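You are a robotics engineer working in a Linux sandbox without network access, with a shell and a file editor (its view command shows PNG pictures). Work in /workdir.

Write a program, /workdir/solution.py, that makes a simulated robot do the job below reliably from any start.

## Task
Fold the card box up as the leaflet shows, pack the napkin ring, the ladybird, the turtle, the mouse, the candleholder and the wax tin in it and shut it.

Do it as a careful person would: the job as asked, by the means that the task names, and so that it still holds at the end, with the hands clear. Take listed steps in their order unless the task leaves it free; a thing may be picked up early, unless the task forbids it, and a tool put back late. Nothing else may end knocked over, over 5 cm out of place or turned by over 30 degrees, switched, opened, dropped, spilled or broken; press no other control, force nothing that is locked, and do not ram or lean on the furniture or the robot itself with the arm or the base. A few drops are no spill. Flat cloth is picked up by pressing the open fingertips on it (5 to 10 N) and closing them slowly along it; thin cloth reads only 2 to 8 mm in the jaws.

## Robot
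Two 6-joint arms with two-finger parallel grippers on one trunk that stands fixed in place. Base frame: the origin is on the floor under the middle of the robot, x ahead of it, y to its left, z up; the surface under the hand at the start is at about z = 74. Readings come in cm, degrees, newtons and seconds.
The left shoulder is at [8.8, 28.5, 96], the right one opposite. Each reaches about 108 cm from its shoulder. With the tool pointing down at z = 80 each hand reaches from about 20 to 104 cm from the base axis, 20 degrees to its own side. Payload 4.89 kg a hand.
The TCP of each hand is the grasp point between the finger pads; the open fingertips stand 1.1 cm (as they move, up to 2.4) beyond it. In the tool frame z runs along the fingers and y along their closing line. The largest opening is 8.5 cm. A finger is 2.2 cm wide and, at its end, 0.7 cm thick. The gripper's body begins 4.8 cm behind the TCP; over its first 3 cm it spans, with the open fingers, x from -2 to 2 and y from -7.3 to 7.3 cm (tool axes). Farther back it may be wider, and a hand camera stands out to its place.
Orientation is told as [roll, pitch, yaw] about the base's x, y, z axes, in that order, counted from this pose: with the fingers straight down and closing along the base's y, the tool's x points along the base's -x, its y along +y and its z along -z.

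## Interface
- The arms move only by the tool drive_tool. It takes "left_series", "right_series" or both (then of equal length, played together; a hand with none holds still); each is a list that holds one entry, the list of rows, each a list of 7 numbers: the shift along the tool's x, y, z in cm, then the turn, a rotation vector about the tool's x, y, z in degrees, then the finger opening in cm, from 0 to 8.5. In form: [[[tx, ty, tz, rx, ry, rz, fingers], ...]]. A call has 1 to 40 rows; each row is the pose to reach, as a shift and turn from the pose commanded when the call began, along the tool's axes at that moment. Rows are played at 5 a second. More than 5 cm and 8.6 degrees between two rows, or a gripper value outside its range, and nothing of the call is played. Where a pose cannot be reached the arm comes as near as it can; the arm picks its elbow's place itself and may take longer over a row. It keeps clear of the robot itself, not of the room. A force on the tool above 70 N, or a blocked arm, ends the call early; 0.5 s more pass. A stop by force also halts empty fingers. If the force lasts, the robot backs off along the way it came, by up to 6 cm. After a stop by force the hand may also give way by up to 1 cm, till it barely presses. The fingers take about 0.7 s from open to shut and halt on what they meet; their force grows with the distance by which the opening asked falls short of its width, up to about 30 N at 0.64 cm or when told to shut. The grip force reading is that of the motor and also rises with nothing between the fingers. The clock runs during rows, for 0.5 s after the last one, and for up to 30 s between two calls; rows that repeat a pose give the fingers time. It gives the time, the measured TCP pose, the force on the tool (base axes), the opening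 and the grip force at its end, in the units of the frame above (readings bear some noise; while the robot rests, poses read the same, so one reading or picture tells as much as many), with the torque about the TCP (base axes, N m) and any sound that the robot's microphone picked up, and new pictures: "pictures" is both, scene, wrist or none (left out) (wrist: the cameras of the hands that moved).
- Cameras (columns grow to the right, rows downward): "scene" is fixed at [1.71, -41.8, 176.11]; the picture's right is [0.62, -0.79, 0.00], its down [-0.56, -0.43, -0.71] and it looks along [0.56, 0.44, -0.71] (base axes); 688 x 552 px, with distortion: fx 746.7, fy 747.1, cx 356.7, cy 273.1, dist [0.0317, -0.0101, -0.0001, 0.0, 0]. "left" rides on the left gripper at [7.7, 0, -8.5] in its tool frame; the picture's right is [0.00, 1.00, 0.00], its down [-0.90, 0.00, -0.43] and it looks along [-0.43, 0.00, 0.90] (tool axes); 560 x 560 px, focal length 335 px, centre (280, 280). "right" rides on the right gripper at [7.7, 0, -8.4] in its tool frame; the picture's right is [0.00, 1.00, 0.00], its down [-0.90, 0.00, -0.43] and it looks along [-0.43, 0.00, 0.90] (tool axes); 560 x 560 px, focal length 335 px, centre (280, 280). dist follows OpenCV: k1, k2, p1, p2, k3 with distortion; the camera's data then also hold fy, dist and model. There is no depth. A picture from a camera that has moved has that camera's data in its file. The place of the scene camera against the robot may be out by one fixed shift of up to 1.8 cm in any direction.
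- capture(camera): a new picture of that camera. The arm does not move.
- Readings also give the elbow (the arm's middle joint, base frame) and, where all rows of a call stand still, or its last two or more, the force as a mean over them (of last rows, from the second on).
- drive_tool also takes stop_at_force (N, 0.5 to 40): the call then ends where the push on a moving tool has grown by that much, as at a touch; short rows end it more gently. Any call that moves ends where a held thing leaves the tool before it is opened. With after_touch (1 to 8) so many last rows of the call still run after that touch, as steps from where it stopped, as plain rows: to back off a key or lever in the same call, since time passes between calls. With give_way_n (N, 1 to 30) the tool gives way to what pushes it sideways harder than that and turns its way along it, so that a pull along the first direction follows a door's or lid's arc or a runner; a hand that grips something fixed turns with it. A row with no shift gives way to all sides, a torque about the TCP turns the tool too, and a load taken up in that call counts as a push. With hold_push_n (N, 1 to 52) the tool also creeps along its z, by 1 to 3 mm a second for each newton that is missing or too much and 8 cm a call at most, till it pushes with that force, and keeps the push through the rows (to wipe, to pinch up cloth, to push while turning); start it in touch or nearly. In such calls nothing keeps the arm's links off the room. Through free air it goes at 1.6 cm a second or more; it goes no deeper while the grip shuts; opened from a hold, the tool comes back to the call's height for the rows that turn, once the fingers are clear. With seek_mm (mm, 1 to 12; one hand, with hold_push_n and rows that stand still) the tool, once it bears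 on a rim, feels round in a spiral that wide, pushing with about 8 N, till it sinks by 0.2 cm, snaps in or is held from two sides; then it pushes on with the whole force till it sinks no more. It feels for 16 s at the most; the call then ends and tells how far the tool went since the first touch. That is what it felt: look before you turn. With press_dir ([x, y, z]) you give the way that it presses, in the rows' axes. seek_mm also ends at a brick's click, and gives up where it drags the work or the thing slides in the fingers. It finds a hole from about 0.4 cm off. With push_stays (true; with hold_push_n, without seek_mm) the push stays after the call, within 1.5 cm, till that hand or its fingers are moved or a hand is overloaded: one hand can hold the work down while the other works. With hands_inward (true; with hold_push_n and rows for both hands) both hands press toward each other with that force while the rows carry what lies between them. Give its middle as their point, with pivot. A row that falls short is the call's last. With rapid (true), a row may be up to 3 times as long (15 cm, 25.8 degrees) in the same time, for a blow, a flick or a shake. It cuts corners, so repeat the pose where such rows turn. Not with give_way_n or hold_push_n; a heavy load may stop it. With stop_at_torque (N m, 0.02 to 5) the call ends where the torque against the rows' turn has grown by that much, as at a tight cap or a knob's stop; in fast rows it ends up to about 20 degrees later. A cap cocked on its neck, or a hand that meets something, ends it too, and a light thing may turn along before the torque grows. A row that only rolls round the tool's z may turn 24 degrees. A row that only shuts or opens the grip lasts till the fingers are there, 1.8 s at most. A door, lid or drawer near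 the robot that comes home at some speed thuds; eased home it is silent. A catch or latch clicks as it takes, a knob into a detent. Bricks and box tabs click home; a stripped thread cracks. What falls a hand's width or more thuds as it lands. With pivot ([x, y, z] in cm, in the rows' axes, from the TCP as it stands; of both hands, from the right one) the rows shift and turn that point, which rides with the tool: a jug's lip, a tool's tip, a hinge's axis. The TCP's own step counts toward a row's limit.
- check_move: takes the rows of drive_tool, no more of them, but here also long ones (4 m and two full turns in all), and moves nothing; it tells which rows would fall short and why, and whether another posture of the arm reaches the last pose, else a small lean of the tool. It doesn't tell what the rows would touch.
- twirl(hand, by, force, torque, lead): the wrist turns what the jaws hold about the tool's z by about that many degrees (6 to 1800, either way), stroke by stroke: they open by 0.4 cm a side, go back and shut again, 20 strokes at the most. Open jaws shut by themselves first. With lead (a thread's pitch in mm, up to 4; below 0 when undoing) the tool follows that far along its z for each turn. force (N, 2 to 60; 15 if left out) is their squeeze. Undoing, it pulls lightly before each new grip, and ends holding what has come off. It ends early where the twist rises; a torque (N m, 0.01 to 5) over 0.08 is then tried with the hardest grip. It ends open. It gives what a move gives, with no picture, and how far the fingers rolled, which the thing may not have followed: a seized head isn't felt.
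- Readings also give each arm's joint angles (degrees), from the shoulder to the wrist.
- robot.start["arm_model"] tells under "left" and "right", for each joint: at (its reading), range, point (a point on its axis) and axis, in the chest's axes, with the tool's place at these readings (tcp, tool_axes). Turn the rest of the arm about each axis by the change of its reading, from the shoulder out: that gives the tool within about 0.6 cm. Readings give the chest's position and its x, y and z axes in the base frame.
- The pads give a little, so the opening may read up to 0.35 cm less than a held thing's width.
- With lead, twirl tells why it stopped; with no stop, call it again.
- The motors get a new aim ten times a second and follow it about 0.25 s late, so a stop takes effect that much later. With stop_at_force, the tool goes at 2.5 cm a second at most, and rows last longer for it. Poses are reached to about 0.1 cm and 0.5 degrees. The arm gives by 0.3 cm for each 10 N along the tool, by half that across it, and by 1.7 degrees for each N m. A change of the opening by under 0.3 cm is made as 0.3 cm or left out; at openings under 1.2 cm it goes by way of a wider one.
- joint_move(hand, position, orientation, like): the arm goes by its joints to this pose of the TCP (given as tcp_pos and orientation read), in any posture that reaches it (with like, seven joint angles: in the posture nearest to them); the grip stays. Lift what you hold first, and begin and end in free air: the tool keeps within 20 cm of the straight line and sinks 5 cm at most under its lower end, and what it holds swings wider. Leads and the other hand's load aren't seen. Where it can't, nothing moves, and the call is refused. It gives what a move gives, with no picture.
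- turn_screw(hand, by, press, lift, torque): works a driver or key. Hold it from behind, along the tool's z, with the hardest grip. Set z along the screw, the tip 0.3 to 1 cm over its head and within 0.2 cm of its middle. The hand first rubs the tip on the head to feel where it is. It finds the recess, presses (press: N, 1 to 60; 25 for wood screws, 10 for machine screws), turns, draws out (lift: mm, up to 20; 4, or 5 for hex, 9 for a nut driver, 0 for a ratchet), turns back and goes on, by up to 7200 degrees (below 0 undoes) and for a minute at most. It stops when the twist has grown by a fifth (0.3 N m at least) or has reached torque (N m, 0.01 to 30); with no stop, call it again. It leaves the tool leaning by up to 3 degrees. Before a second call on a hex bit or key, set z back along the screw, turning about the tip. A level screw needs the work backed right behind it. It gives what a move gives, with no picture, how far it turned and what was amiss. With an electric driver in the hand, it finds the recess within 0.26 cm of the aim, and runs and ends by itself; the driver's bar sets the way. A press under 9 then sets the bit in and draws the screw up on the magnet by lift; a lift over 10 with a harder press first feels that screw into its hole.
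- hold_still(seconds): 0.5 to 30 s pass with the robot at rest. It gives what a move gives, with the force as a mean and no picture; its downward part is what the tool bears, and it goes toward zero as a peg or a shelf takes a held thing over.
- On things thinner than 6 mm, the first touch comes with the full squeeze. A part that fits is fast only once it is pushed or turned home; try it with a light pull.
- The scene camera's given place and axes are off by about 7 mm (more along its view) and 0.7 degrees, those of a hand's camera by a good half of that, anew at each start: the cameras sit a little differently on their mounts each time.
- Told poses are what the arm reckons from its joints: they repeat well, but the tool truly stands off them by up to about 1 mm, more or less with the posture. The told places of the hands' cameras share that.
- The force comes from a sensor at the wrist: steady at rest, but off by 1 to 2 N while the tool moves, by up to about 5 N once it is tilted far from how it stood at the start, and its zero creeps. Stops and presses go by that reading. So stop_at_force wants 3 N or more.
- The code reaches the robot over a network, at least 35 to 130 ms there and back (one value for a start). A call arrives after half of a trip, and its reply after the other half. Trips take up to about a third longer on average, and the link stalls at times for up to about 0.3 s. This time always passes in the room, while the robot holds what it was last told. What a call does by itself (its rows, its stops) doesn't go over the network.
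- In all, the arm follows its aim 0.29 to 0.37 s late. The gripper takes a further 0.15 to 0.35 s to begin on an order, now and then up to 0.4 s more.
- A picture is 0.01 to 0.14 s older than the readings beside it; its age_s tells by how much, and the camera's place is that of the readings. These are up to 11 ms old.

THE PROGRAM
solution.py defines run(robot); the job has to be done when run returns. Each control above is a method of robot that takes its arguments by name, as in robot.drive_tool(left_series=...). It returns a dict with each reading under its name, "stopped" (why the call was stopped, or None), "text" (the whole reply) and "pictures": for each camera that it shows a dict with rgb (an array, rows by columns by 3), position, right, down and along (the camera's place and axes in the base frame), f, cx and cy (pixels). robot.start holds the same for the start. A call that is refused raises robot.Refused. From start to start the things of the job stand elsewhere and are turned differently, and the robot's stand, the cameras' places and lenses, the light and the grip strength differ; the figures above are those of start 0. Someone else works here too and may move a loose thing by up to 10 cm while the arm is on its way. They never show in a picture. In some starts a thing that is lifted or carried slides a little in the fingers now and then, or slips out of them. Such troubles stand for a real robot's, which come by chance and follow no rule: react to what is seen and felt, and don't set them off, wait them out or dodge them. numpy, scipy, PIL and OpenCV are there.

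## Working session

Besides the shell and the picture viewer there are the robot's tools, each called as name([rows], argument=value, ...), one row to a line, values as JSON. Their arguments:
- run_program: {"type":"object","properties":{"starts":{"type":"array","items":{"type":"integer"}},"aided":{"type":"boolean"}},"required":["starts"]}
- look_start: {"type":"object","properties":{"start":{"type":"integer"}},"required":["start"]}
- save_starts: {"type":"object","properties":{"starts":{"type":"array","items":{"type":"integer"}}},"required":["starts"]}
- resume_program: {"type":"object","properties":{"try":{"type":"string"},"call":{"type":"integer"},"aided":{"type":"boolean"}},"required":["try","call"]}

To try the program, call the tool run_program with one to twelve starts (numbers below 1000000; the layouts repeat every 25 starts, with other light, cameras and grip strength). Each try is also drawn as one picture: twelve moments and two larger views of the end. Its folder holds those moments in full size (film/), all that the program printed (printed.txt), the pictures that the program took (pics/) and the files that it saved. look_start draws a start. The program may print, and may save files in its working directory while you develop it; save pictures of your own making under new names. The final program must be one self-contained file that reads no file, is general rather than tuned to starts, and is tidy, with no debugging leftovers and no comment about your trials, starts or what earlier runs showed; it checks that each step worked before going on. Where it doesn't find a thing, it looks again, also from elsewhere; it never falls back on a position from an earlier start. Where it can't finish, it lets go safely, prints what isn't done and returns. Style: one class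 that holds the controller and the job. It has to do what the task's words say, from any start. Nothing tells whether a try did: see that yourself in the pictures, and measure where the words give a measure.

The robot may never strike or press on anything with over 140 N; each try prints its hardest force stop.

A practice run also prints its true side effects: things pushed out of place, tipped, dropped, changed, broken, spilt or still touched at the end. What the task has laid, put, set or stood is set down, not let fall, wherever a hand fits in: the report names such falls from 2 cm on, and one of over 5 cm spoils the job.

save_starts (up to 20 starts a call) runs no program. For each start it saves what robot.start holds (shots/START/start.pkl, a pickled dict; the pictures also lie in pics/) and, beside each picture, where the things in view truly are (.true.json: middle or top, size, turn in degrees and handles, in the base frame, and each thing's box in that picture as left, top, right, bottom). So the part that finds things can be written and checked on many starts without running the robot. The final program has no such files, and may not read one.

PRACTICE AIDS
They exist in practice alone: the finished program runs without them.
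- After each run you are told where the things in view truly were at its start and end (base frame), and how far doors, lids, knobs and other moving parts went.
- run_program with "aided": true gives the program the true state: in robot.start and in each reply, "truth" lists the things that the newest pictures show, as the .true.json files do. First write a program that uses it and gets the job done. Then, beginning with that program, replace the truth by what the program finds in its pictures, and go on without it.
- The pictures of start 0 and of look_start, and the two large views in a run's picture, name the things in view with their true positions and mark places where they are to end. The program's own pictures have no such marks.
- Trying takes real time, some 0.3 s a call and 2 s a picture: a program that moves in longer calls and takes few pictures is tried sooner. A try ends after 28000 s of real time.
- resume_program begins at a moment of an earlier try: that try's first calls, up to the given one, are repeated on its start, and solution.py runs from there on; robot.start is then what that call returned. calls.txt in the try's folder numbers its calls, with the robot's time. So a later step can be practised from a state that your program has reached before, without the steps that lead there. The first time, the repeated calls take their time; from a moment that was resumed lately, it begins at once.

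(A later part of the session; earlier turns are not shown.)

```bash
cd /workdir && cat src/d_plan.py src/e_fold.py
```

```text
    # ------------------------------------------------------------------ bringing the box within reach

    def thing_points(self, names):
        """Points that fill the footprints of things."""
        disc = np.array([radius * unit(angle) for radius in (0.5, 0.3, 0.1) for angle in range(0, 360, 20)])
        return np.vstack([np.zeros((0, 2))] + [to_world(self.things[name], disc * THINGS[name]["size"])
                                               for name in names])

    def box_points(self):
        """Points along the edges of all panels."""
        return np.vstack([np.linspace(a, b, int(np.linalg.norm(b - a) * 2) + 2)
                          for face in self.faces(self.frames(self.box, self.fold))
                          for a, b in zip(face, np.roll(face, -1, 0))])

    @staticmethod
    def zone_gaps(rectangles, boxes, points):
        """The least distance of each point from the rectangles, with the box at any of the places."""
        local = np.array([to_local(box, points) for box in boxes])
        return np.min([gap(local - [0, (first + last) / 2], half, (last - first) / 2)
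                       for half, first, last in rectangles], axis=(0, 1))

    def in_way(self, rectangles, boxes, margin=0.2):
        return {name for name in self.things.keys() - self.packed
                if self.zone_gaps(rectangles, boxes, self.thing_points([name])).min() < margin}

    def leeway(self, stage, box):
        """By how much a place of the box meets the tightest need of a stage."""
        needs = STAGES[stage]
        brink = self.inside_table(to_world(box, needs["brink"]))
        return min((6 - abs(box[2])) / 3,
                   self.inside_table(to_world(box, needs["rests"])).min(),
                   max(-brink - 0.9, brink - 3.0),
                   *(REACH + 0.7 - self.posture(hand, self.at(*key, box=box))[0] for hand, *key in needs["keys"]),
                   self.zone_gaps(needs["clear"], [box], self.clutter).min(initial=9))

    def choose_station(self, stage):
        """A place near the table's front edge that suits a stage and has the fewest things in the way."""
        def cost(box):
            return (100 * max(0, 0.9 - self.leeway(stage, box)) + 0.1 * abs(box[1] - 10) - 0.5 * box[0]
                    + 10 * len(self.in_way(STAGES[stage]["clear"], [box], 1.0)))

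        edge = self.outline[0, 0]
        station = min((np.array([edge + inset, y, 0]) for inset in (10.6, 10.0, 9.5, 9.0) for y in range(-4, 29)),
                      key=cost)
        if self.leeway(stage, station) < 0:
            raise RuntimeError("there is no room to work on the box")
        return station

    def plan_route(self, stage, goal):
        """Places for the box, close together, on a way to the goal that sweeps past other things."""
        def sweep(*marks):
            return np.vstack([np.linspace(a, b, int(np.linalg.norm((b - a) * [1, 1, 0.55]) / 1.2) + 2)
                              for a, b in zip(marks, marks[1:])])

        def cost(route):
            bumps = np.clip(0.5 - self.zone_gaps(body, route, clutter), 0, None).sum()
            overhang = max(0, 8 - self.inside_table(route[:, :2]).min())
            return 100 * (bumps + overhang) + 25 * len(self.in_way(body, route)) + len(route)

        body = STAGES[stage]["body"]
        clutter = self.clutter[np.linalg.norm(self.clutter - (self.box + goal)[:2] / 2, axis=1) < 42]
        detours = [np.array([x, y, yaw]) for x in np.linspace(self.box[0], goal[0], 4)
                   for y in np.arange(min(self.box[1], goal[1]), max(self.box[1], goal[1]) + 9, 3)
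                   for yaw in np.linspace(self.box[2], goal[2], 3)]
        return min([sweep(self.box, goal)] + [sweep(self.box, via, goal) for via in detours], key=cost)

    def drag(self, route):
        """Slides the blank along a route under the fingertips of both hands; it lags behind a little.

        The fingers stand far apart, and the one that goes farther presses harder, so that the blank turns.
        """
        def track(spot):
            return np.array([np.r_[to_world(box, spot), self.table + CARD] for box in route])

        def lean_for(hand, tips):
            lean = 10 * unit(bearing(tips[-1] - tips[0]))
            return max((self.leaned(hand, posed(tip, lean=lean), 1.5)[4:6] for tip in tips), key=np.linalg.norm)

        walled = max(self.fold["near side"], self.fold["far side"]) > 30
        choices = {"left": (31.5, 27, 23, 19, 16, 11), "right": (0,) if walled else (-16.5, -11, -6)}
        tracks, contacts = {}, {}
        for hand, choice in choices.items():
            tracks[hand] = next((tips for tips in (track((u, v)) for v in choice for u in (0, 5, -5))
                                 if self.inside_table(tips[:, :2]).min() > 4
                                 and np.linalg.norm(lean_for(hand, tips)) < 35), None)
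            if tracks[hand] is None:
                raise RuntimeError("the blank has no spot to press on")
            contacts[hand] = self.approach(hand, posed(tracks[hand][0], lean=lean_for(hand, tracks[hand])), 14)
        ways = {hand: np.linalg.norm(tips[-1] - tips[0]) for hand, tips in tracks.items()}
        pushes = {hand: 6 + 10 * (way / max(ways.values())) ** 2 for hand, way in ways.items()}
        for hand, contact in contacts.items():
            self.press(hand, contact, 16)
        for mark in (0, *range(1, len(route), 2), -1, -1):
            goals = {}
            for hand, tips in tracks.items():
                pose = shifted(contacts[hand], tips[mark] - tips[0])
                pose[2] = self.reply[hand + "_tcp_pos"][2]
                goals[hand] = [shifted(pose, -self.give(hand, np.r_[self.force(hand)[:2], pushes[hand]]))]
            self.play(goals, step=0.6)
        self.box = route[-1].copy()
        self.play({hand: self.ascent(hand, 3) for hand in tracks}, step=1)

    def tow(self, route):
        """Slides the box along a route by its finished front wall."""
        def astride(box, jaw, z=3.0):
            return self.leaned("right", opened(self.at(0, -8.35, z, box=box), jaw))

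        self.park("left")
        self.travel("right", astride(self.box, 3.2, 6.5))
        if self.go("right", astride(self.box, 3.2), step=0.5, guard=6) or not 0.6 < self.grip("right", 0) < 1.6:
            raise RuntimeError("the front wall is not in the fingers")
        self.go("right", *[astride(box, 0) for box in route], step=0.6)
        self.box = route[-1].copy()
        self.grip("right", 3)
        self.go("right", astride(self.box, 3, 8))

    def take_station(self, stage):
        """Gets the box to where a stage can be worked, with nothing in the way.

        Far things are fetched nearer at once, before standing panels bar the hands' way to them.
        """
        needs = STAGES[stage]
        for _ in range(12):
            self.survey()
            far = {name for name, place in self.things.items()
                   if np.linalg.norm(place[:2] - self.shoulder("right")[:2]) > 100 and self.plan_grasp(name, False)}
            if self.leeway(stage, self.box) > 0 and not self.in_way(needs["clear"], [self.box]) and not far:
                self.stage = stage
                return
            goal = self.choose_station(stage)
            route = self.plan_route(stage, goal)
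            zones = [(needs["body"], route), (needs["clear"], [goal])]
            blocking = far.union(*(self.in_way(*zone) for zone in zones))
            for name in sorted(blocking, key=lambda name: self.things[name][1]):
                self.set_aside(name, zones + [(STAGES["lid"]["clear"], [np.r_[goal[0], 10, 0]])])
            if blocking:
                continue
            if self.fold["inner"] > 80:
                self.tow(route)
            else:
                self.drag(route[:10])
        raise RuntimeError("the box does not get to a place where it can be worked on")
    # ------------------------------------------------------------------ folding

    def brace(self, u, v, against=(0, 0)):
        """The right hand holds the box down, leaning out of the left hand's way."""
        self.hold("right", self.at(u, v, CARD, 0, 35, -90), against=against)

    def lift_edge(self, hand, hinge, out, length, yaw, top, push=15.0):
        """Starts a flat flap rising: the back of the shut fingers takes its cut edge up by friction.

        Where the flap stands out over the table's edge, the fingers lean to get under it.
        """
        hinge, out = np.array(hinge, float), np.array(out, float)
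        overhangs = self.inside_table(to_world(self.box, hinge + out * length)) < 0
        lean, level, down = (25, -0.3, 0) if overhangs else (-2, 0, 5)
        axes = np.array([self.along(*out, 0), UP, self.along(-out[1], out[0], 0)])

        def spot(r, z):
            return self.at(*(hinge + out * r), z, yaw, lean, bearing(out), across=-0.65 * np.sign(out @ unit(yaw + 90)))

        def felt():
            return axes @ self.force(hand)

        def yielded(pose, load):
            return shifted(pose, self.give(hand, np.array(load) @ axes))

        self.travel(hand, spot(length + 0.9, 0.8), 7)
        self.tare(hand)
        bearing_on = yielded(spot(length - 0.15, level), (-push, -down, 0))
        self.go(hand, spot(length + 0.8, level - 0.1), spot(length + 0.2, level - 0.1), bearing_on, step=0.3)
        for _ in range(5):
            miss = (felt() - (push, down, 0)) * (1, not overhangs, 1)
            if abs(miss[0]) < 2.5 and -3 < miss[1] < 4 and abs(miss[2]) < 2:
                break
            self.go(hand, *[yielded(self.aim[hand], miss)] * 2)
        if felt()[0] < 0.4 * push:  # the flap is already off the table
            self.go(hand, spot(length + 1.6, 0.1), spot(length + 1.6, 2), step=1)
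            return
        touching = yielded(self.aim[hand], felt())

        def arc(angle, radius):
            radial, back = unit(angle), unit(angle - 90)
            place = radius * radial + 0.15 * back - [length, -0.15]
            return yielded(shifted(touching, place @ axes[:2]), (*-(push * radial + min(angle / 3, 5) * back), 0))

        self.go(hand, arc(0, length))
        radius, marks = length, (0, 8, 16, 26, 37, top)
        for start, end in zip(marks, marks[1:]):
            self.go(hand, *[arc(angle, radius) for angle in np.linspace(start, end, 7)[1:]])
            pushed = felt()[:2] @ unit(end)
            if pushed < 3:
                break
            radius += np.clip((pushed - push) / 30, -0.1, 0.05)
        self.go(hand, spot(length + 0.2, length * np.sin(np.radians(end))), spot(length + 1.6, 2), step=1)
        if end < 37:
            raise RuntimeError("the flap slipped off the fingers")

    def crease(self, hand, hinge, out, length, yaw, top):
        """Takes a started flap over to the angle top and holds it there; it springs back to about 0.58 of it."""
        hinge, out = np.array(hinge, float), np.array(out, float)

        def spot(r, z):
            return self.at(*(hinge + out * r), z, yaw)

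        def arc(angle):
            radial, back = unit(angle), unit(angle - 90)
            if angle <= 90:
                r, z = length * radial + 0.15 * back + [0, 0.15]
                return spot(r + np.interp(angle, [20, 60], [0.9, 1.0]),
                            max(0.15, z - np.interp(angle, [20, 60], [1.5, 1.9])))
            depth = length - np.interp(angle, [90, 130], [1.9, 0.9])
            return spot(*(depth * radial + max(0, 0.75 * back[0] - back[1]) * back + [0.45, 0.15]))

        self.go(hand, spot(length + 1.9, 2), spot(length + 1.9, 0.15), step=2)
        self.go(hand, *map(arc, np.arange(20, top, 4)), arc(top), step=0.5)
        self.wait(4)
        self.go(hand, *map(arc, np.linspace(top, 80, 6)), spot(2.5, length + 3))

    def fold_flap(self, name, spot, hold, top, rest):
        """Stands a side, a wing or the lid's flap up with the left hand, working at spot on its hinge."""
        _, _, out, corners = PANELS[name]
        length = max(np.subtract(corners, spot) @ out) - 0.02
        yaw = -90 if out[0] else 0
        look = partial(self.inspect, "left", 0, min(spot[1], 21) + 3.5, -90)
        self.brace(*hold, against=np.multiply(out, -5))
        look({name: self.fold[name]} if self.fold[name] > 5 else None)
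        self.lift_edge("left", spot, out, length, yaw, 48 if length > 4.5 else 56)
        self.fold[name] = 25.0
        self.crease("left", spot, out, length, yaw, top)
        self.fold[name] = rest
        ears = {name.replace("side", end): -30 for end in ("front ear", "back ear") if "side" in name}
        self.fold.update(ears)
        look({name: rest, **ears})
        if self.fold[name] < rest - 9:
            raise RuntimeError(f"the {name} stands at only {self.fold[name]:.0f} degrees")

    def swing_ear(self, hand, name, top):
        """Pushes an ear round into the box, to the angle top, with the side of the shut fingers."""
        su, sv = SIDES[name.split()[0]], PANELS[name][2][1]
        hinge = np.array([9.15 * su, 8.32 * sv])
        lean = self.leaned(hand, self.at(*(hinge + [4.2 * su, 3 * sv]), 7))[4:6]
        axes = spin(-UP * self.box[2]) @ attitude(posed(UP, self.box[2], lean))
        corners = np.array([(x * a, y * b, -back) for a in (-1, 1) for b in (-1, 1) for x, y, back in (
            (1.1, 0.65, 0), (1.1, 0.65, 3.6), (0.75, 1.3, 1), (0.75, 1.3, 3.6))]) @ axes[:2].T

        def arc(angle, z=1.0):
            c, s = unit(angle)
            radial, normal = np.array([-su * s, sv * c]), np.array([su * c, sv * s])
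            centre = hinge + 3.4 * radial + (0.15 + max(-corners @ normal)) * normal
            return posed(np.r_[to_world(self.box, centre), self.table + z], self.box[2], lean)

        self.travel(hand, arc(-58), 7)
        self.go(hand, *map(arc, np.linspace(-58, top, 20)), *[arc(top)] * 16)
        self.go(hand, *map(arc, np.linspace(top, 65, 6)), arc(65, 7))
        self.fold[name] = 88.0

    def fold_ears(self, end):
        """Folds both back ears with the left hand or both front ears with the right.

        If the box slides during a swing, the ear is left short and would jam its wall; it is swung again.
        """
        names = [f"{side} {end} ear" for side in SIDES]
        if end == "back":
            hand, top, look = "left", 160, partial(self.inspect, "left", 0, 6, -90)
            self.brace(0, -5)
        else:
            hand, top, look = "right", 157, partial(self.inspect, "right", 3, -9, 0)
            self.hold_for_front()
        look({name: self.fold[name] for name in names})
        for name in names:
            for _ in range(3):
                before = to_world(self.box, PANELS[name][3][0])
                self.swing_ear(hand, name, top)
                look({name: self.fold[name]})
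                slide = to_local(self.box, before) - PANELS[name][3][0]
                if self.fold[name] > 65 and abs(slide[0]) < 0.25:
                    break
            else:
                raise RuntimeError(f"the {name} still stands out")

    def hold_for_front(self):
        self.travel("right", self.leaned("right", self.at(0, -17, 14)))
        self.hold("left", self.at(0, 5, CARD, -90, 20, 90, jaw=2), against=(0, -5))

    def pusher(self, v, z, jaw=0):
        """The pose with the outer face of the leading finger v behind the front wall's hinge."""
        return self.at(0, v - 8.65, z, 0, 2, 90, jaw, jaw / 2 + 0.65)

    def start_front(self):
        """Lifts the flat front wall's edge and feels for it. Gives how far it is off its seen place."""
        self.lift_edge("right", (0, -13.7), (0, -1), 5.2, 0, 55, 14)
        self.fold.update(rim=14.0, inner=2.0)
        self.inspect("right", 3, -11, 0)
        self.travel("right", self.pusher(-11.4, 2.5), 7)
        self.go("right", self.pusher(-11.4, 0.15), step=1)
        self.tare("right")
        for v in np.arange(-10.6, -9, 0.2):
            self.go("right", self.pusher(v, 0.15), step=0.3)
            if self.force("right") @ self.along(0, -1, 0) > 4:
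                return v + 9.88
        raise RuntimeError("the front wall's edge is not felt")

    def look_at_front(self, v):
        """Looks how the front wall stands: as last known, rolled, sprung back or flat."""
        names = ["front", "rim", "inner"]
        view = self.view_from("right", self.at(3, v, 23, jaw=OPEN), 12)
        self.guess_folds([view], names, [[self.fold[name] for name in names], (90, 82, 97), (0, 14, 2)] + [
            (front, rim, inner) for front in (20, 35, 50) for rim, inner in ((15, 5), (48, 20), (55, 55))])
        self.fit_box([view], unsure=names if 5 < self.fold["front"] < 80 else ())

    def fold_front(self):
        """Raises the front wall, rolls the inner wall over the ears and squeezes its tabs into their slots."""
        self.hold_for_front()
        self.look_at_front(-11)
        if self.fold["front"] > 80:
            return
        if self.fold["front"] < 12:
            offset = self.start_front()
        else:
            offset = 0
            self.travel("right", self.pusher(-11.4, 1), 11)
        rising = [(offset - r * c, max(0.1, 0.15 + r * s - below)) for (c, s), r, below in (
            (unit(20), 9.75, 1.6), (unit(30), 9.65, 1.6), (unit(40), 9.6, 1.8), (unit(52), 9.6, 2.1),
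            (unit(65), 9.6, 2.3))]
        over = [(-2.2, 7.3), (0, 7.8, 1.5), (2, 7.6, 3), (3.3, 6.8, 4.4), (4.1, 5.3, 4.4)]
        self.sounds = ""
        self.go("right", *[self.pusher(*mark) for mark in rising + over], step=0.4)

        # The outer finger backs the front wall while the inner one rolls the inner wall down.
        for angle, radius, down, outer in ((10, 3.2, 7, -9.3), (25, 3.3, 9, -9.0), (40, 3.5, 9, -8.85),
                                           (52, 3.7, 7, -8.85), (62, 3.9, 5, -8.85), (70, 4.0, 2, -8.85)):
            c, s = unit(angle)
            inner = -7.96 + radius * c + 0.15 * s
            pose = self.at(0, (inner + outer) / 2, 4.97 - radius * s + 0.15 * c, jaw=inner - outer)
            self.go("right", shifted(pose, -self.give("right", UP * down)), step=0.3)
        for light in (0.8, 0.9, 0.7, 0.8, 0.6):
            for jaw, z in ((1.8, 1.0), (1.3, 1.3), (0, 1.5), (light, 1.5), (light, 0.8)):
                self.go("right", *[opened(self.at(0, -8.35, z, jaw=1.2), jaw)] * 3)
            if self.sounds.count("click") >= 2:
                break
        self.grip("right", 3)
        self.go("right", self.at(0, -8.35, 8, jaw=3))
        self.fold.update(front=90.0, rim=82.0, inner=97.0)
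        self.look_at_front(-3)
        if self.fold["front"] < 80:
            raise RuntimeError(f"the front wall does not stay up ({self.sounds.count('click')} tabs heard)")

    def hold_front_wall(self):
        self.hold("right", self.at(0, -7.9, WALL - 0.15, 0, 40, -90), 15)

    def raise_back(self):
        """Takes the lid by its flap and swings it up about the back wall's hinge, creasing that."""
        look = partial(self.inspect, "left", 0, 16, -90, height=27)
        self.hold_front_wall()
        look({"back": self.fold["back"]})
        flap = self.fold["flap"]

        def pinch(angle, jaw, off=0.0):
            v, z = to_world((8.65, 0.15, angle), [21.11, 0] + (2.2 + off) * unit(flap))
            return opened(self.at(0, v, z, 0, angle + flap - 90, -90), jaw)

        start = self.fold["back"] + self.fold["lid"]
        if start < 15:
            self.travel("left", pinch(start, 2.5, 5), 12)
            self.go("left", pinch(start, 2.5), step=2)
            self.grip("left", 0)
            self.go("left", *[pinch(angle, 0) for angle in np.linspace(start, 70, 18)])
            self.wait(2)
            self.go("left", *[pinch(angle, 0) for angle in np.linspace(70, 28, 8)])
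            self.grip("left", 3)
            self.go("left", pinch(28, 3, 6))
            self.fold["back"] = 22.0
            look({"back": 22})
        if self.fold["back"] + self.fold["lid"] < 15:
            raise RuntimeError("the back wall does not stay up")

    def swing_lid(self):
        """The left hand brings the lid over and backs the back wall; the right tucks the flap in."""
        jaw = 7.0
        self.hold_front_wall()
        self.inspect("left", 0, 16, -90, height=27)
        flap, bent = self.fold["flap"], np.clip(self.fold["lid"], 8, 46)

        def under(angle):
            """One finger under the lid. It pushes near the hinge till the back wall is up, or the wings would jam."""
            marks = (55, 72, 88, 88 + bent, 100 + 0.82 * bent)
            reach = np.interp(angle, marks, (13.7, 10.8, 2, 2, 6.6))
            width = np.interp(angle, marks, (0, 3.6, 4, 4, jaw))
            back = min(angle - np.interp(angle, [20, 70], [0, bent]), 90)
            clear = 0.15 + 0.33 * abs(unit(-48) @ unit(angle - 90))
            v, z = [8.65, 0.15] + 4.82 * unit(back) + reach * unit(angle) + clear * unit(angle - 90)
            return self.at(0, v, z, 0, 48, 90, width, -width / 2 - 0.33)

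        def astride(angle):
            """One finger on the lid, the other behind the back wall."""
            c, s = unit(angle)
            lean = 180 - angle + np.degrees(np.arcsin((0.15 - 0.15 * s - 0.97 * c) / jaw))
            return self.at(0, 8.8, 4.0, 0, lean, 90, jaw, jaw / 2)

        def tuck(angle, fold, depth=2.8, off=0.0):
            """The right fingertip on the flap's outer face."""
            v, z = ([8.65, 4.97] + 16.29 * unit(angle) + depth * unit(angle + fold)
                    + (0.15 + off) * unit(angle + fold - 90))
            return self.at(0, v, z, 0, 40, -90, across=0.45)

        self.travel("left", self.at(0, 35, 8, 0, 48, 90), 24)
        self.go("left", self.at(0, 32, 1.5, 0, 48, 90), self.at(0, 26.5, 1.5, 0, 48, 90))
        self.go("left", *map(under, np.r_[13:70:3, 70:139:2]), astride(142), astride(145))
        self.fold.update(back=90.0, lid=55.0)
        self.go("right", shifted(self.aim["right"], UP), self.at(0, -16, 9, 0, 40, -90))
        self.go("left", *map(astride, np.linspace(145, 162, 6)))
        self.go("right", self.at(0, -14, 13, 0, 40, -90), tuck(162, flap, off=1.5))
        self.go("right", *[tuck(162, fold) for fold in np.linspace(flap, 110, 14)])
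        for angle, fold, depth in ((165, 107, 2.8), (167, 104, 2.7), (170, 100, 1.9), (173, 97, 1.1)):
            self.play({"left": [astride(angle)], "right": [tuck(angle, fold, depth)]}, step=0.25, swing=1)
        self.go("right", self.at(0, -11, 7, 0, 40, -90), step=1)
        self.go("left", astride(176), astride(179), swing=1)
        self.go("right", self.at(0, -10, 9, 0, 40, -90), self.at(0, -7.2, 7, 0, 40, -90))
        self.go("right", self.at(0, -7.2, 5.0, 0, 40, -90), step=0.2)
        self.go("left", self.at(0, 9.8, 4.5, 0, 15, 90, jaw, jaw / 2), self.at(0, 14, 20, jaw=jaw))
        self.go("right", shifted(self.aim["right"], UP))
        self.fold.update(back=88.0, lid=92.0, flap=87.0)

    def shut_lid(self):
        if self.fold["back"] + self.fold["lid"] < 165:
            self.swing_lid()
        else:
            self.travel("right", self.at(0, -6.5, 10, 0, 15, -90), 14)
            self.go("right", *[self.at(0, -6.5, WALL - 0.1, 0, 15, -90)] * 5, step=0.3)
        views = []
        for hand, other, pose in (("left", "right", (0, 4, 24, -90)), ("right", "left", (-7, -3, 18, 0, 30, 180))):
            self.park(other)
            views.append(self.view_from(hand, self.at(*pose, jaw=OPEN)))
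        self.guess_lid(views)
        self.fit_box(views)
        self.guess_lid(views)
        if self.fold["back"] + self.fold["lid"] < 179:
            raise RuntimeError("the lid does not stay shut")
```

```bash
cd /workdir && cat src/f_pack.py src/g_job.py src/dev.py
```

```text
    # ------------------------------------------------------------------ handling the things

    def floor_under(self, place):
        """The height over the table of what a thing stands on."""
        return CARD if gap(to_local(self.box, place[:2]), 9.2, 8.7) < 0 else 0.0

    def obstacles(self, name):
        """Plane points of the low things other than this one, and of the box's standing panels."""
        walls = self.box_points()
        low = np.vstack([self.clutter, self.thing_points(self.things.keys() - {name})])
        return low, walls[walls[:, 2] > self.table + 3, :2]

    @staticmethod
    def finger_room(place, jaw, low, walls):
        """The room left round the fingers when they stand at place (x, y, yaw) with this opening."""
        return min(gap(to_local(place, low), 1.1, jaw / 2 + 1.2).min(initial=9),
                   gap(to_local(place, walls), 1.5, jaw / 2 + 2.2).min(initial=9))

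    def arm_fits(self, hand, pose, panels):
        """Whether a pose is reached with hand, camera and wrist off the table, the panels and the leaflets."""
        parts = np.array([(0, 7.3, -5), (0, -7.3, -5), (9.5, 2.5, -8.4), (9.5, -2.5, -8.4), (-4, 0, -10)])
        parts = pose[:3] + parts @ attitude(pose).T
        heights = parts[:, 2] - self.table
        feet = parts[:, :2] - np.outer(heights, [0.45, 0])  # the leaflets lean away from the robot
        return (self.reaches(hand, pose, 0.4) and heights.min() > 5.5
                and cdist(self.tall, feet).min(initial=9) > 1.5 and cdist(panels, parts).min() > 1.2
                and cdist(panels, self.wrist(hand, pose)[0]).min() > 8)

    def plan_grasp(self, name, square):
        """The best hand and pose to take a thing, and its width in the jaws; None if there is none.

        A square grasp, as packing needs, is across the thing's width with the right hand upright.
        For a far thing the hand leans; at the end of its reach it takes the thing short of its middle.
        """
        thing, place = THINGS[name], self.things[name]
        period = {"oval": 180, "hexagon": 60}.get(thing["shape"], 15)
        low, walls = self.obstacles(name)
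        panels = self.box_points()
        squeeze = 0.6 if self.floor_under(place) else 0  # things in the box may be nudged a little
        options = []
        for hand in ["right"] if square or squeeze else HANDS:
            for yaw in place[2] + np.arange(-360, 361, 15):
                skew = wrap(yaw - place[2], period)
                span = np.hypot(*(unit(skew)[::-1] * thing["size"]))
                room = self.finger_room(np.r_[place[:2], yaw], span + 0.7, low, walls)
                if room < -squeeze or (square and abs(skew) > 1):
                    continue
                way = unit(yaw) * np.sign(unit(yaw) @ (self.shoulder(hand)[:2] - place[:2]))
                jaw = min(span + 0.7 + 2 * np.clip(room - 0.3, 0, 0.8), OPEN)
                for short, lean in [(0, 0)] if square else product((0, 0.7, 1.4), range(0, 55, 3)):
                    sine = np.sin(np.radians(lean))
                    tip = np.r_[place[:2] + way * (short - sine), self.table + self.floor_under(place) + 0.45]
                    pose = opened(posed(tip + 0.8 * sine * UP, yaw, way * lean, span), jaw)
                    if self.arm_fits(hand, pose, panels):
                        cost = abs(skew) / 15 + lean / 10 + 3 * short + 4 * max(0, 1.2 - room) + (hand == "left")
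                        cost += (abs(yaw - self.aim[hand][3]) + 1.5 * abs(self.posture(hand, pose)[1])) / 400
                        options.append((cost, hand, pose, span))
                        break
        return min(options, key=lambda option: option[0])[1:] if options else None

    def pick(self, name, square):
        """Looks at a thing from just over it and takes it. Gives the hand, or None if it can't be taken so."""
        period = {"oval": 180, "hexagon": 60}.get(THINGS[name]["shape"], 1)
        settled = False
        for _ in range(5):
            grasp = self.plan_grasp(name, square)
            if grasp is None:
                return None
            if settled:
                break
            hand, pose, _ = grasp
            other = HANDS[hand == "left"]
            if np.linalg.norm(self.aim[other][:2] - pose[:2]) < 40:
                self.park(other)
            view = self.view_from(hand, shifted(pose, -11 * attitude(pose)[:, 2]), 11)
            before = self.things[name]
            score, place = self.find(name, view, before, 3.0, self.floor_under(before))
            if score < (0.35 if self.floor_under(before) else 0.5):
                raise RuntimeError(f"the {name} is not where it was")
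            self.things[name] = place
            settled = np.linalg.norm(place[:2] - before[:2]) < 1 and abs(wrap(place[2] - before[2], period)) < 13
        hand, pose, span = grasp
        self.travel(hand, shifted(pose, -6 * attitude(pose)[:, 2]), 7)
        if self.go(hand, pose, step=0.5, guard=6):
            raise RuntimeError(f"the fingers met something on the way to the {name}")
        width = self.grip(hand, 0)
        if width < 1.2 or (abs(width - span) > (1.0 if square else 2.2) and name not in self.dropped):
            raise RuntimeError(f"the {name} is not properly in the fingers")
        self.carried = hand, name, self.aim[hand].copy()
        return hand

    def carry(self, goal):
        """Carries the held thing low over the table, higher over what is in its way, and sets it down."""
        hand, name, taken = self.carried
        start = self.aim[hand]
        path = np.linspace(start, goal, int(np.linalg.norm(goal[:2] - start[:2]) + abs(goal[3] - start[3]) / 7) + 2)
        bow = np.sin(np.linspace(0, np.pi, len(path))) * min(1, np.linalg.norm(goal[:2] - start[:2]) / 20)
        path[:, 0] += bow * np.clip(self.outline[0, 0] + 12 - path[:, 0], 0, None)  # away from the table's edge
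        hurdles = np.vstack([self.box_points() - UP * self.table] + [
            np.c_[points, np.full(len(points), height)]
            for points, height in ((self.clutter, 4), (self.thing_points(self.things.keys() - {name}), 2.2))])
        tips = np.array([fingertip(pose)[:2] for pose in path])
        near = cdist(tips, hurdles[:, :2]) < 5.5
        heights = np.where(near, hurdles[:, 2], 0).max(1) + 1.8  # the thing may slide down in the fingers
        path[:, 2] = taken[2] + (heights - 1.5 * cdist(tips, tips)).max(1)
        self.go(hand, *[self.leaned(hand, pose) for pose in path], step=1.5)
        if self.reply[hand + "_width"] < 1:
            raise RuntimeError(f"the {name} has slipped out")
        if (self.go(hand, shifted(goal, 1.8 * UP), step=0.5, guard=5)
                or (self.go(hand, shifted(goal, -0.6 * UP), step=0.12, guard=3.5)
                    and self.aim[hand][2] > goal[2] + 1.7)):
            raise RuntimeError(f"the {name} met something on its way down")
        self.release()

    def release(self):
        hand, self.carried = self.carried[0], None
        self.grip(hand, self.reply[hand + "_width"] + 0.75)
        self.go(hand, self.leaned(hand, shifted(self.aim[hand], -7 * attitude(self.aim[hand])[:, 2])), step=2)

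    def moved_grasp(self, hand, name, place):
        """The pose that has the held thing at place (x, y, yaw)."""
        pose, was = self.aim[hand], self.things[name]
        turn = place[2] - was[2]
        rise = self.floor_under(place) - self.floor_under(was)
        return np.r_[to_world(place, to_local(was, pose[:2])), pose[2] + rise, pose[3] + turn,
                     to_world((0, 0, turn), pose[4:6]), pose[6]]

    def set_aside(self, name, zones):
        """Moves a thing to a free spot outside the zones where the right hand can take it squarely."""
        spots = self.grid(0, 1.0, (self.outline[0, 0], -50), (95, 10))[..., :2].reshape(-1, 2)
        low, _ = self.obstacles(name)
        margin = np.min([cdist(spots, low).min(1, initial=9) - 5.5,
                         self.inside_table(spots) - 4.5,
                         87 - np.linalg.norm(spots - self.shoulder("right")[:2], axis=1),
                         *[self.zone_gaps(*zone, spots) - 3.8 for zone in zones]], axis=0)
        spot = spots[np.argmax(np.minimum(margin, 0) - 0.02 * np.linalg.norm(spots - self.things[name][:2], axis=1))]
        hand = self.pick(name, square=False)
        if hand is None:
            raise RuntimeError(f"the {name} can't be taken")
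        places = [np.r_[spot, self.things[name][2] + turn] for turn in sorted(range(-90, 91, 15), key=abs)]
        place = next((p for p in places if self.reaches(hand, self.moved_grasp(hand, name, p))), places[0])
        self.carry(self.leaned(hand, self.moved_grasp(hand, name, place)))
        self.things[name] = place

    def choose_slot(self, name):
        """The thing's own place in the box, or the nearest one that the packed things leave free."""
        length, width = THINGS[name]["size"]
        u, v, yaw = THINGS[name]["slot"]
        others = to_local(self.box, self.thing_points([
            other for other, place in self.things.items() if other != name and self.floor_under(place)]))

        def cost(slot):
            half = np.array([length, width] if slot[2] == 0 else [width, length]) / 2
            fingers = np.array([1.5, width / 2 + 2.6] if slot[2] == 0 else [width / 2 + 2.6, 1.5])
            offset = np.abs(np.subtract(slot[:2], (0, 0.2)))
            local = to_local(slot, others)
            room = min(*([8.1, 7.3] - offset - half), *([9.0, 8.0] - offset - fingers),
                       gap(local, (length - width) / 2, 0).min(initial=9) - width / 2 - 0.2,
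                       gap(local, 1.1, width / 2 + 1.3).min(initial=9))
            return 20 * max(0, 0.2 - room) + np.hypot(slot[0] - u, slot[1] - v) + (slot[2] != yaw)

        return min((np.array([u + du, v + dv, turn]) for du in np.arange(-12, 12, 0.3)
                    for dv in np.arange(-9, 9, 0.3) for turn in (0, 90) if max(abs(u + du), abs(v + dv)) < 6.5),
                   key=cost)

    def review_contents(self, names):
        """Looks into the box and notes which of these things lie in it."""
        view = self.inspect("right", 4, 0, 0, height=19)
        for name in names:
            score, place = self.find(name, view, self.box, 8.0, CARD)
            self.packed = [other for other in self.packed if other != name]
            if score > 0.35:
                self.things[name] = place
                self.packed.append(name)

    def pack(self, name):
        """Sets a thing down in its slot. One that has fallen into the box is taken up again for that."""
        self.park("left")
        if name not in self.things or self.floor_under(self.things[name]):
            self.review_contents([*self.packed, name])
        if name not in self.things:
            raise RuntimeError(f"the {name} is not seen")
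        if name in self.packed and self.attempt > 3:
            return
        hand = self.pick(name, square=True)
        if hand is None and self.floor_under(self.things[name]):
            hand = self.pick(name, square=False)
        elif hand is None:
            self.set_aside(name, [(STAGES["lid"]["clear"], [self.box])])
            hand = self.pick(name, square=True)
        if hand:
            slot = self.choose_slot(name)
            yaw = self.box[2] + slot[2]
            turn = wrap(yaw - self.aim[hand][3], 180)
            places = [np.r_[to_world(self.box, slot[:2]), self.things[name][2] + turn + extra]
                      for extra in (0, -180, 180)]
            place = min(places, key=lambda p: max(165, abs(self.posture(hand, self.moved_grasp(hand, name, p))[1])))
            self.carry(self.leaned(hand, self.moved_grasp(hand, name, place)))
            self.things[name] = place
        self.review_contents([*self.packed, name])
        if name not in self.packed:
            raise RuntimeError(f"the {name} is not in the box")

    def pack_missing(self):
        """Makes sure that all things lie in the box, and packs again what does not."""
        self.review_contents(THINGS)
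        for name in THINGS:
            if name not in self.packed:
                self.survey()
                self.pack(name)
    # ------------------------------------------------------------------ the job

    def let_go(self):
        """Puts back what is still held, eases off what is pressed and takes both hands up."""
        self.wait(1)
        if self.carried:
            hand, name, taken = self.carried
            if self.reply[hand + "_width"] > 1:
                with suppress(RuntimeError):
                    self.carry(taken)
            if self.carried:
                self.things[name][:2] = fingertip(self.aim[hand])[:2]
                self.dropped[name] = self.things[name].copy()
                self.release()
        for hand in sorted(HANDS, key=lambda hand: self.force(hand)[2]):
            with suppress(RuntimeError):
                self.go(hand, *self.ascent(hand, 0))
                if self.reply[hand + "_width"] > 0.15:
                    self.grip(hand, self.reply[hand + "_width"] + 0.8)
            with suppress(RuntimeError):
                self.go(hand, *self.ascent(hand, 12), step=2)

    def steps(self):
        """The job, in order: what each step does, the stage it belongs to and how it is done."""
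        steps = [("find the blank", None, self.calibrate)]
        steps += [(f"stand the {side} side up", "tray",
                   partial(self.fold_flap, side + " side", (9.15 * sign, 2.5), (-2 * sign, -2), 165, 90.0))
                  for side, sign in SIDES.items()]
        steps += [(f"fold the {end} ears in", "tray", partial(self.fold_ears, end)) for end in ("back", "front")]
        steps += [("roll the front wall over", "tray", self.fold_front)]
        steps += [(f"stand the {side} wing up", "lid",
                   partial(self.fold_flap, side + " wing", (8.7 * sign, 23.5), (-2 * sign, 19), 160, 92.0))
                  for side, sign in SIDES.items()]
        # The flap is creased only so far that its spring will hold the lid shut.
        steps += [("stand the lid's flap up", "lid", partial(self.fold_flap, "flap", (0, 29.76), (0, 20), 103, 58.0))]
        steps += [("raise the back wall", "lid", self.raise_back)]
        steps += [(f"pack the {name}", "lid", partial(self.pack, name)) for name in THINGS]
        return steps + [("check the contents", "lid", self.pack_missing), ("shut the lid", "lid", self.shut_lid)]

    def insist(self, what, stage, action):
        """Does a step, looking again and retrying if it goes wrong. Tells whether it was done."""
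        for attempt in range(TRIES):
            self.attempt = attempt
            try:
                if attempt:
                    self.let_go()
                if stage and (attempt or stage != self.stage):
                    self.take_station(stage)
                action()
                return True
            except (RuntimeError, ValueError, self.robot.Refused) as trouble:
                print(f"Trying to {what}: {trouble}.")
        return False

    def work(self):
        steps = self.steps()
        while steps and self.insist(*steps[0]):
            steps.pop(0)
        try:
            self.let_go()
            for hand in HANDS:
                self.park(hand)
        except (RuntimeError, self.robot.Refused) as trouble:
            print(f"Taking the hands away: {trouble}.")
        print("Not done: " + "; ".join(step[0] for step in steps) + "." if steps else "The box is packed and shut.")


def run(robot):
    BoxPacker(robot).work()


# ---- development wrapper
import pickle, builtins, traceback, time as _t
np.set_printoptions(suppress=True, linewidth=220, precision=2)
_L = open('log.txt', 'w')
def print(*a):
    _L.write(' '.join(str(x) for x in a) + '\n'); _L.flush()
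class Proxy:
    def __init__(s, r): s.r = r; s.n = 0; s.start = r.start; s.Refused = r.Refused; s.T = {}; s.truth = []; s.maxf = 0; s.note(r.start)
    def note(s, r):
        if r.get('truth'): s.truth = r['truth']
        for t in r.get('truth', []): s.T[t['name']] = t
    def __getattr__(s, k):
        def f(**kw):
            s.n += 1; r = getattr(s.r, k)(**kw); s.note(r)
            if k != 'capture':
                if r['stopped'] and 'stop_at_force' not in kw: print('   STOP', s.n, r['stopped'])
                x = [l for l in r['text'].split('\n') if l and 'joints allow' not in l and 'stops so far' not in l and not l.startswith(('time', 'left_', 'right_', 'chest', 'truth', 'stopped'))]
                if x and not (r['stopped'] and 'stop_at_force' in kw): print('   TEXT', s.n, ' | '.join(x)[:260])
                F = max(np.linalg.norm(r[h + '_force']) for h in HANDS)
                if F > 48: print('   FORCE', s.n, r['left_force'], r['right_force'])
            return r
        return f
def short(n): return ''.join(w[0] for w in n.split()).upper() if ' ' in n else n
KEYS = ['cast', 'aim', 'zero', 'mount', 'carried', 'table', 'outline', 'clutter', 'tall', 'box', 'fold', 'stage', 'things', 'packed', 'arms', 'dropped']
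class Dev(BoxPacker):
    shown = {}
    def tr(s):
        p = s.robot; b = p.T.get('card box')
        if not b: return ''
        a = ' '.join('%s=%.0f' % (short(t['name'][9:]), t['now']) for t in sorted(p.truth, key=lambda t: t['name']) if 'now' in t and abs(t['now'] - s.shown.get(t['name'], 0)) > 0.6)
        s.shown.update({t['name']: t['now'] for t in p.truth if 'now' in t and abs(t['now'] - s.shown.get(t['name'], 0)) > 0.6})
        return 'err %s | %s%s' % (np.r_[to_local(np.r_[b['centre'][:2], b['yaw']], s.box[:2]), s.box[2] - b['yaw']], a, ' TILT %s' % b['tilt'] if b['tilt'] else '')
    def head(s): return '#%d t%.0f' % (s.robot.n, s.reply['time'])
    def sorted_view(s, hand, pic):
        v = BoxPacker.sorted_view(s, hand, pic); v['rgb'] = pic['rgb']; return v
    def fit_box(s, views, *a, **k):
        try: BoxPacker.fit_box(s, views, *a, **k)
        except RuntimeError:
            print('  ', s.head(), 'FIT FAILED', s.box, s.tr())
            pickle.dump(({k: getattr(s, k) for k in KEYS}, views), open('failfit%d.pkl' % s.robot.n, 'wb')); raise
        if VERBOSE or k.get('table_spread'): print('  ', s.head(), 'fit', s.box, ' '.join('%s=%.0f' % (short(n), s.fold[n]) for n in k.get('unsure', ())), 'z%.2f' % s.table if k.get('table_spread') else '', s.tr())
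    def find(s, name, view, near=None, *a):
        sc, p = BoxPacker.find(s, name, view, near, *a); t = s.robot.T.get(name)
        if near is not None and (VERBOSE > 1 or sc < 0.6 or (VERBOSE and (name not in s.packed or name in s.dropped))): print('  ', s.head(), 'find', name, '%.2f' % sc, p, ('err %s %.0f z%.1f tilt %s' % (p[:2] - t['centre'][:2], wrap(p[2] - t['yaw'], 180), t['centre'][2], t['tilt'])) if t else '')
        return sc, p
    def survey(s):
        BoxPacker.survey(s); print('  ', s.head(), 'survey', s.box, 'edge %.1f' % s.outline[:, 0].min(), *['%s(%.0f,%.0f)' % (n[0], *p[:2]) for n, p in s.things.items()])
        pickle.dump({k: getattr(s, k) for k in KEYS}, open('survey%d.pkl' % s.robot.n, 'wb'))
    def drag(s, route):
        print('  ', s.head(), 'drag', route[0], route[len(route) // 2], route[-1], len(route)); BoxPacker.drag(s, route)
    def tow(s, route):
        print('  ', s.head(), 'tow (drag)', route[0], route[-1], len(route)); BoxPacker.tow(s, route)
    def pick(s, name, square):
        h = BoxPacker.pick(s, name, square)
        if h and (VERBOSE or not square): print('  ', s.head(), 'picked', name, h, 'sq' if square else 'any', s.aim[h], 'w', s.reply[h + '_width'])
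        return h
    def travel(s, hand, goal, *a):
        BoxPacker.travel(s, hand, goal, *a); m = s.measured(hand, goal[3])
        if np.linalg.norm(m[:3] - goal[:3]) > 0.3: print('  ', s.head(), 'DESYNC short', hand, m - goal)
    def release(s):
        h = s.carried[0]
        if VERBOSE: print('  ', s.head(), 'release', np.r_[to_local(s.box, fingertip(s.aim[h])[:2]), s.aim[h][2] - s.carried[2][2]], s.aim[h][3:6], 'w', s.reply[h + '_width'], 'F', s.reply[h + '_force'])
        BoxPacker.release(s)
    def drive(s, hands, rows, **o):
        r = BoxPacker.drive(s, hands, rows, **o)
        if (VERBOSE > 2 and (VERBOSE > 3 or min(fingertip(s.aim[h])[2] for h in hands) < s.table + 5.9)) or (r and 'short' in r): print('     ', s.head(), r or '', *['%s%s F%s g%.2f' % (h[0], np.r_[to_local(s.box, fingertip(s.measured(h, 0))[:2]), fingertip(s.measured(h, 0))[2] - s.table], np.round(spin(-UP * s.box[2]) @ s.force(h), 1), s.reply[h + '_width']) for h in hands], s.tr().split('|')[-1])
        return r
    def insist(s, what, stage, action):
        if s.skip and what != s.skip: return True
        s.skip = None
        if STOP and what.startswith(STOP): s.skip = 'never'; return True
        print(s.head(), what); pickle.dump((what, {k: getattr(s, k) for k in KEYS}), open('state%d.pkl' % s.robot.n, 'wb'))
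        return BoxPacker.insist(s, what, stage, action)
def run(robot):
    p = Proxy(robot); t0 = _t.time()
    if RESUME:
        what, st = pickle.load(open('/workdir/runs/%s/state%d.pkl' % RESUME, 'rb')); p.start = dict(robot.start, arm_model=st['arms']); p.n = RESUME[1]
        if 'left_tcp_pos' not in p.start or 'chest position' not in p.start: p.start = dict(robot.hold_still(seconds=0.5), arm_model=st['arms']); p.n += 1
    s = Dev(p); s.skip = None
    if RESUME: s.__dict__.update(st); s.skip = what
    if RESUME and st.get('fail'): s.let_go(); s.stage = None
    try: s.work()
    except Exception: print(traceback.format_exc())
    print(s.head(), 'real %.0f' % (_t.time() - t0), s.tr())
```

```bash
cd /workdir && ls runs/081_start86017 | head -50 && grep -n "" runs/081_start86017/log.txt | sed -n 1,80p | cut -c1-260; sed -n 205,220p runs/081_start86017/calls.txt | cut -c1-250
```

```text
calls.txt
failfit228.pkl
failfit243.pkl
failfit258.pkl
failfit273.pkl
failfit288.pkl
film
film.png
log.txt
pics
printed.txt
solution.py
state0.pkl
state102.pkl
state125.pkl
state155.pkl
state174.pkl
state27.pkl
survey35.pkl
survey58.pkl
survey79.pkl
1:#0 t0 find the blank
2:   #8 t7 fit [78.66 21.91 27.51]  z74.22 err [-0.13 -0.15 -0.49] | 
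3:   #22 t36 fit [78.78 22.12 27.58]  z74.20 err [ 0.08 -0.02 -0.42] | 
4:   #27 t48 fit [78.78 22.11 27.61]  z73.99 err [ 0.08 -0.03 -0.39] | 
5:#27 t48 stand the near side up
6:   #35 t56 fit [78.77 22.11 27.62]   err [ 0.07 -0.02 -0.38] | 
7:   #35 t56 survey [78.77 22.11 27.62] edge 63.5 c(97,-6) l(83,-14) n(100,-24) t(90,-1) w(81,-7) m(70,-10)
8:   #35 t56 drag [78.77 22.11 27.62] [77.1  20.29 17.75] [75.77 18.83  9.86] 10
9:   #58 t97 fit [76.43 19.3  11.61]   err [ 0.13 -0.03 -0.39] | 
10:   #58 t97 survey [76.43 19.3  11.61] edge 63.5 c(97,-6) l(83,-14) n(100,-24) t(90,-1) w(81,-7) m(70,-10)
11:   #58 t97 drag [76.43 19.3  11.61] [75.26 18.15  5.8 ] [74.1 17.   0. ] 7
12:   #79 t133 fit [74.69 17.31  1.7 ]   err [-0.01  0.01 -0.3 ] | 
13:   #79 t133 survey [74.69 17.31  1.7 ] edge 63.5 c(97,-6) l(83,-14) n(100,-24) t(90,-1) w(81,-7) m(70,-10)
14:   #85 t149 fit [74.7  17.29  1.74]   err [ 0.1  -0.01 -0.26] | 
15:   #102 t191 fit [74.85 17.26  1.21] NS=91 NFE=-30 NBE=-40  err [ 0.05 -0.04  0.21] | LFE=-39 LS=92
16:#102 t191 stand the far side up
17:   #108 t202 fit [74.81 17.23  1.16]   err [ 0.11 -0.07  0.16] | 
18:   #125 t242 fit [74.64 17.24  1.73] FS=89 FFE=-31 FBE=-28  err [ 0.04 -0.06 -0.27] | RFE=-27 RS=88
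19:#125 t242 fold the back ears in
20:   #131 t252 fit [74.66 17.27  1.75] NBE=-40 FBE=-28  err [ 0.06 -0.04 -0.25] | 
21:   #137 t272 fit [74.94 17.07  0.26] NBE=90  err [ 0.14 -0.13  0.26] | LBE=94 LS=87
22:   #143 t292 fit [74.91 17.08  0.27] NBE=90  err [ 0.11 -0.12  0.27] | 
23:   #149 t311 fit [74.68 17.01  1.26] FBE=89  err [ 0.08 -0.09  0.26] | RS=84
24:   #155 t331 fit [74.68 17.03  1.25] FBE=89  err [ 0.08 -0.08  0.25] | RBE=94 RS=85
25:#155 t331 fold the front ears in
26:   #162 t347 fit [74.68 17.22  1.29] NFE=-38 FFE=-27  err [0.08 0.12 0.29] | 
27:   #168 t364 fit [74.68 17.26  1.32] NFE=84  err [0.08 0.05 0.32] | LFE=88
28:   #174 t381 fit [74.7  17.27  1.26] FFE=84  err [0.1  0.07 0.26] | RFE=88
29:#174 t381 roll the front wall over
30:   STOP 176 stopped in row 4 (left hand): the held thing left the tool; the commanded pose is now the measured one
31:   #182 t397 fit [74.65 17.24  1.3 ]   err [0.05 0.04 0.3 ] | 
32:   #195 t420 fit [74.65 17.57  1.18]   err [ 0.05 -0.03  0.18] | 
33:   STOP 211 stopped in row 3 (right hand): the held thing left the tool; the commanded pose is now the measured one
34:      #213 t456 the right hand fell short r[ 0.01 -7.75  2.78] F[-2.5 -3.3  3.8] g3.12  FW=89 IW=61 LFE=90 RFE=90 WT=97
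35:Trying to roll the front wall over: the right hand fell short.
36:      #217 t464 the right hand fell short r[ 0.   -8.27 10.84] F[-0.4 -0.6 -1. ] g3.91  FW=51 IW=35 LS=90 RS=89 WT=57
37:   #228 t479 FIT FAILED [74.65 17.57  1.18] err [0.05 0.17 0.18] | LFE=88
38:   #228 t479 FIT FAILED [75.   17.5   1.18] err [0.4  0.09 0.18] | 
39:Trying to roll the front wall over: the box does not look as expected.
40:   #243 t497 FIT FAILED [75.   17.5   1.18] err [0.4  0.09 0.18] | 
41:   #243 t497 FIT FAILED [75.   17.5   1.18] err [0.4  0.09 0.18] | 
42:Trying to roll the front wall over: the box does not look as expected.
43:   #258 t513 FIT FAILED [75.   17.5   1.18] err [0.4  0.09 0.18] | RFE=88
44:   #258 t513 FIT FAILED [75.   17.5   1.18] err [0.4  0.09 0.18] | 
45:Trying to roll the front wall over: the box does not look as expected.
46:   #273 t529 FIT FAILED [75.   17.5   1.18] err [0.4  0.09 0.18] | 
47:   #273 t529 FIT FAILED [75.   17.5   1.18] err [0.4  0.09 0.18] | 
48:Trying to roll the front wall over: the box does not look as expected.
49:   #288 t545 FIT FAILED [75.   17.5   1.18] err [0.4  0.09 0.18] | 
50:   #288 t545 FIT FAILED [75.   17.5   1.18] err [0.4  0.09 0.18] | 
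51:Trying to roll the front wall over: the box does not look as expected.
52:Not done: roll the front wall over; stand the near wing up; stand the far wing up; stand the lid's flap up; raise the back wall; pack the napkin ring; pack the ladybird; pack the turtle; pack the mouse; pack the candleholder; pack the wax tin; check the con
53:#297 t561 real 493 err [0.4  0.09 0.18] | 
205 445.0 s drive_tool
206 446.1 s drive_tool
207 447.3 s drive_tool
208 448.2 s drive_tool
209 449.6 s drive_tool
210 450.9 s drive_tool
211 452.4 s drive_tool
212 453.4 s drive_tool
213 455.5 s drive_tool
214 457.1 s hold_still
215 458.2 s drive_tool
216 461.7 s drive_tool
217 463.6 s drive_tool
218 464.7 s drive_tool
219 467.1 s drive_tool
220 469.2 s drive_tool
```

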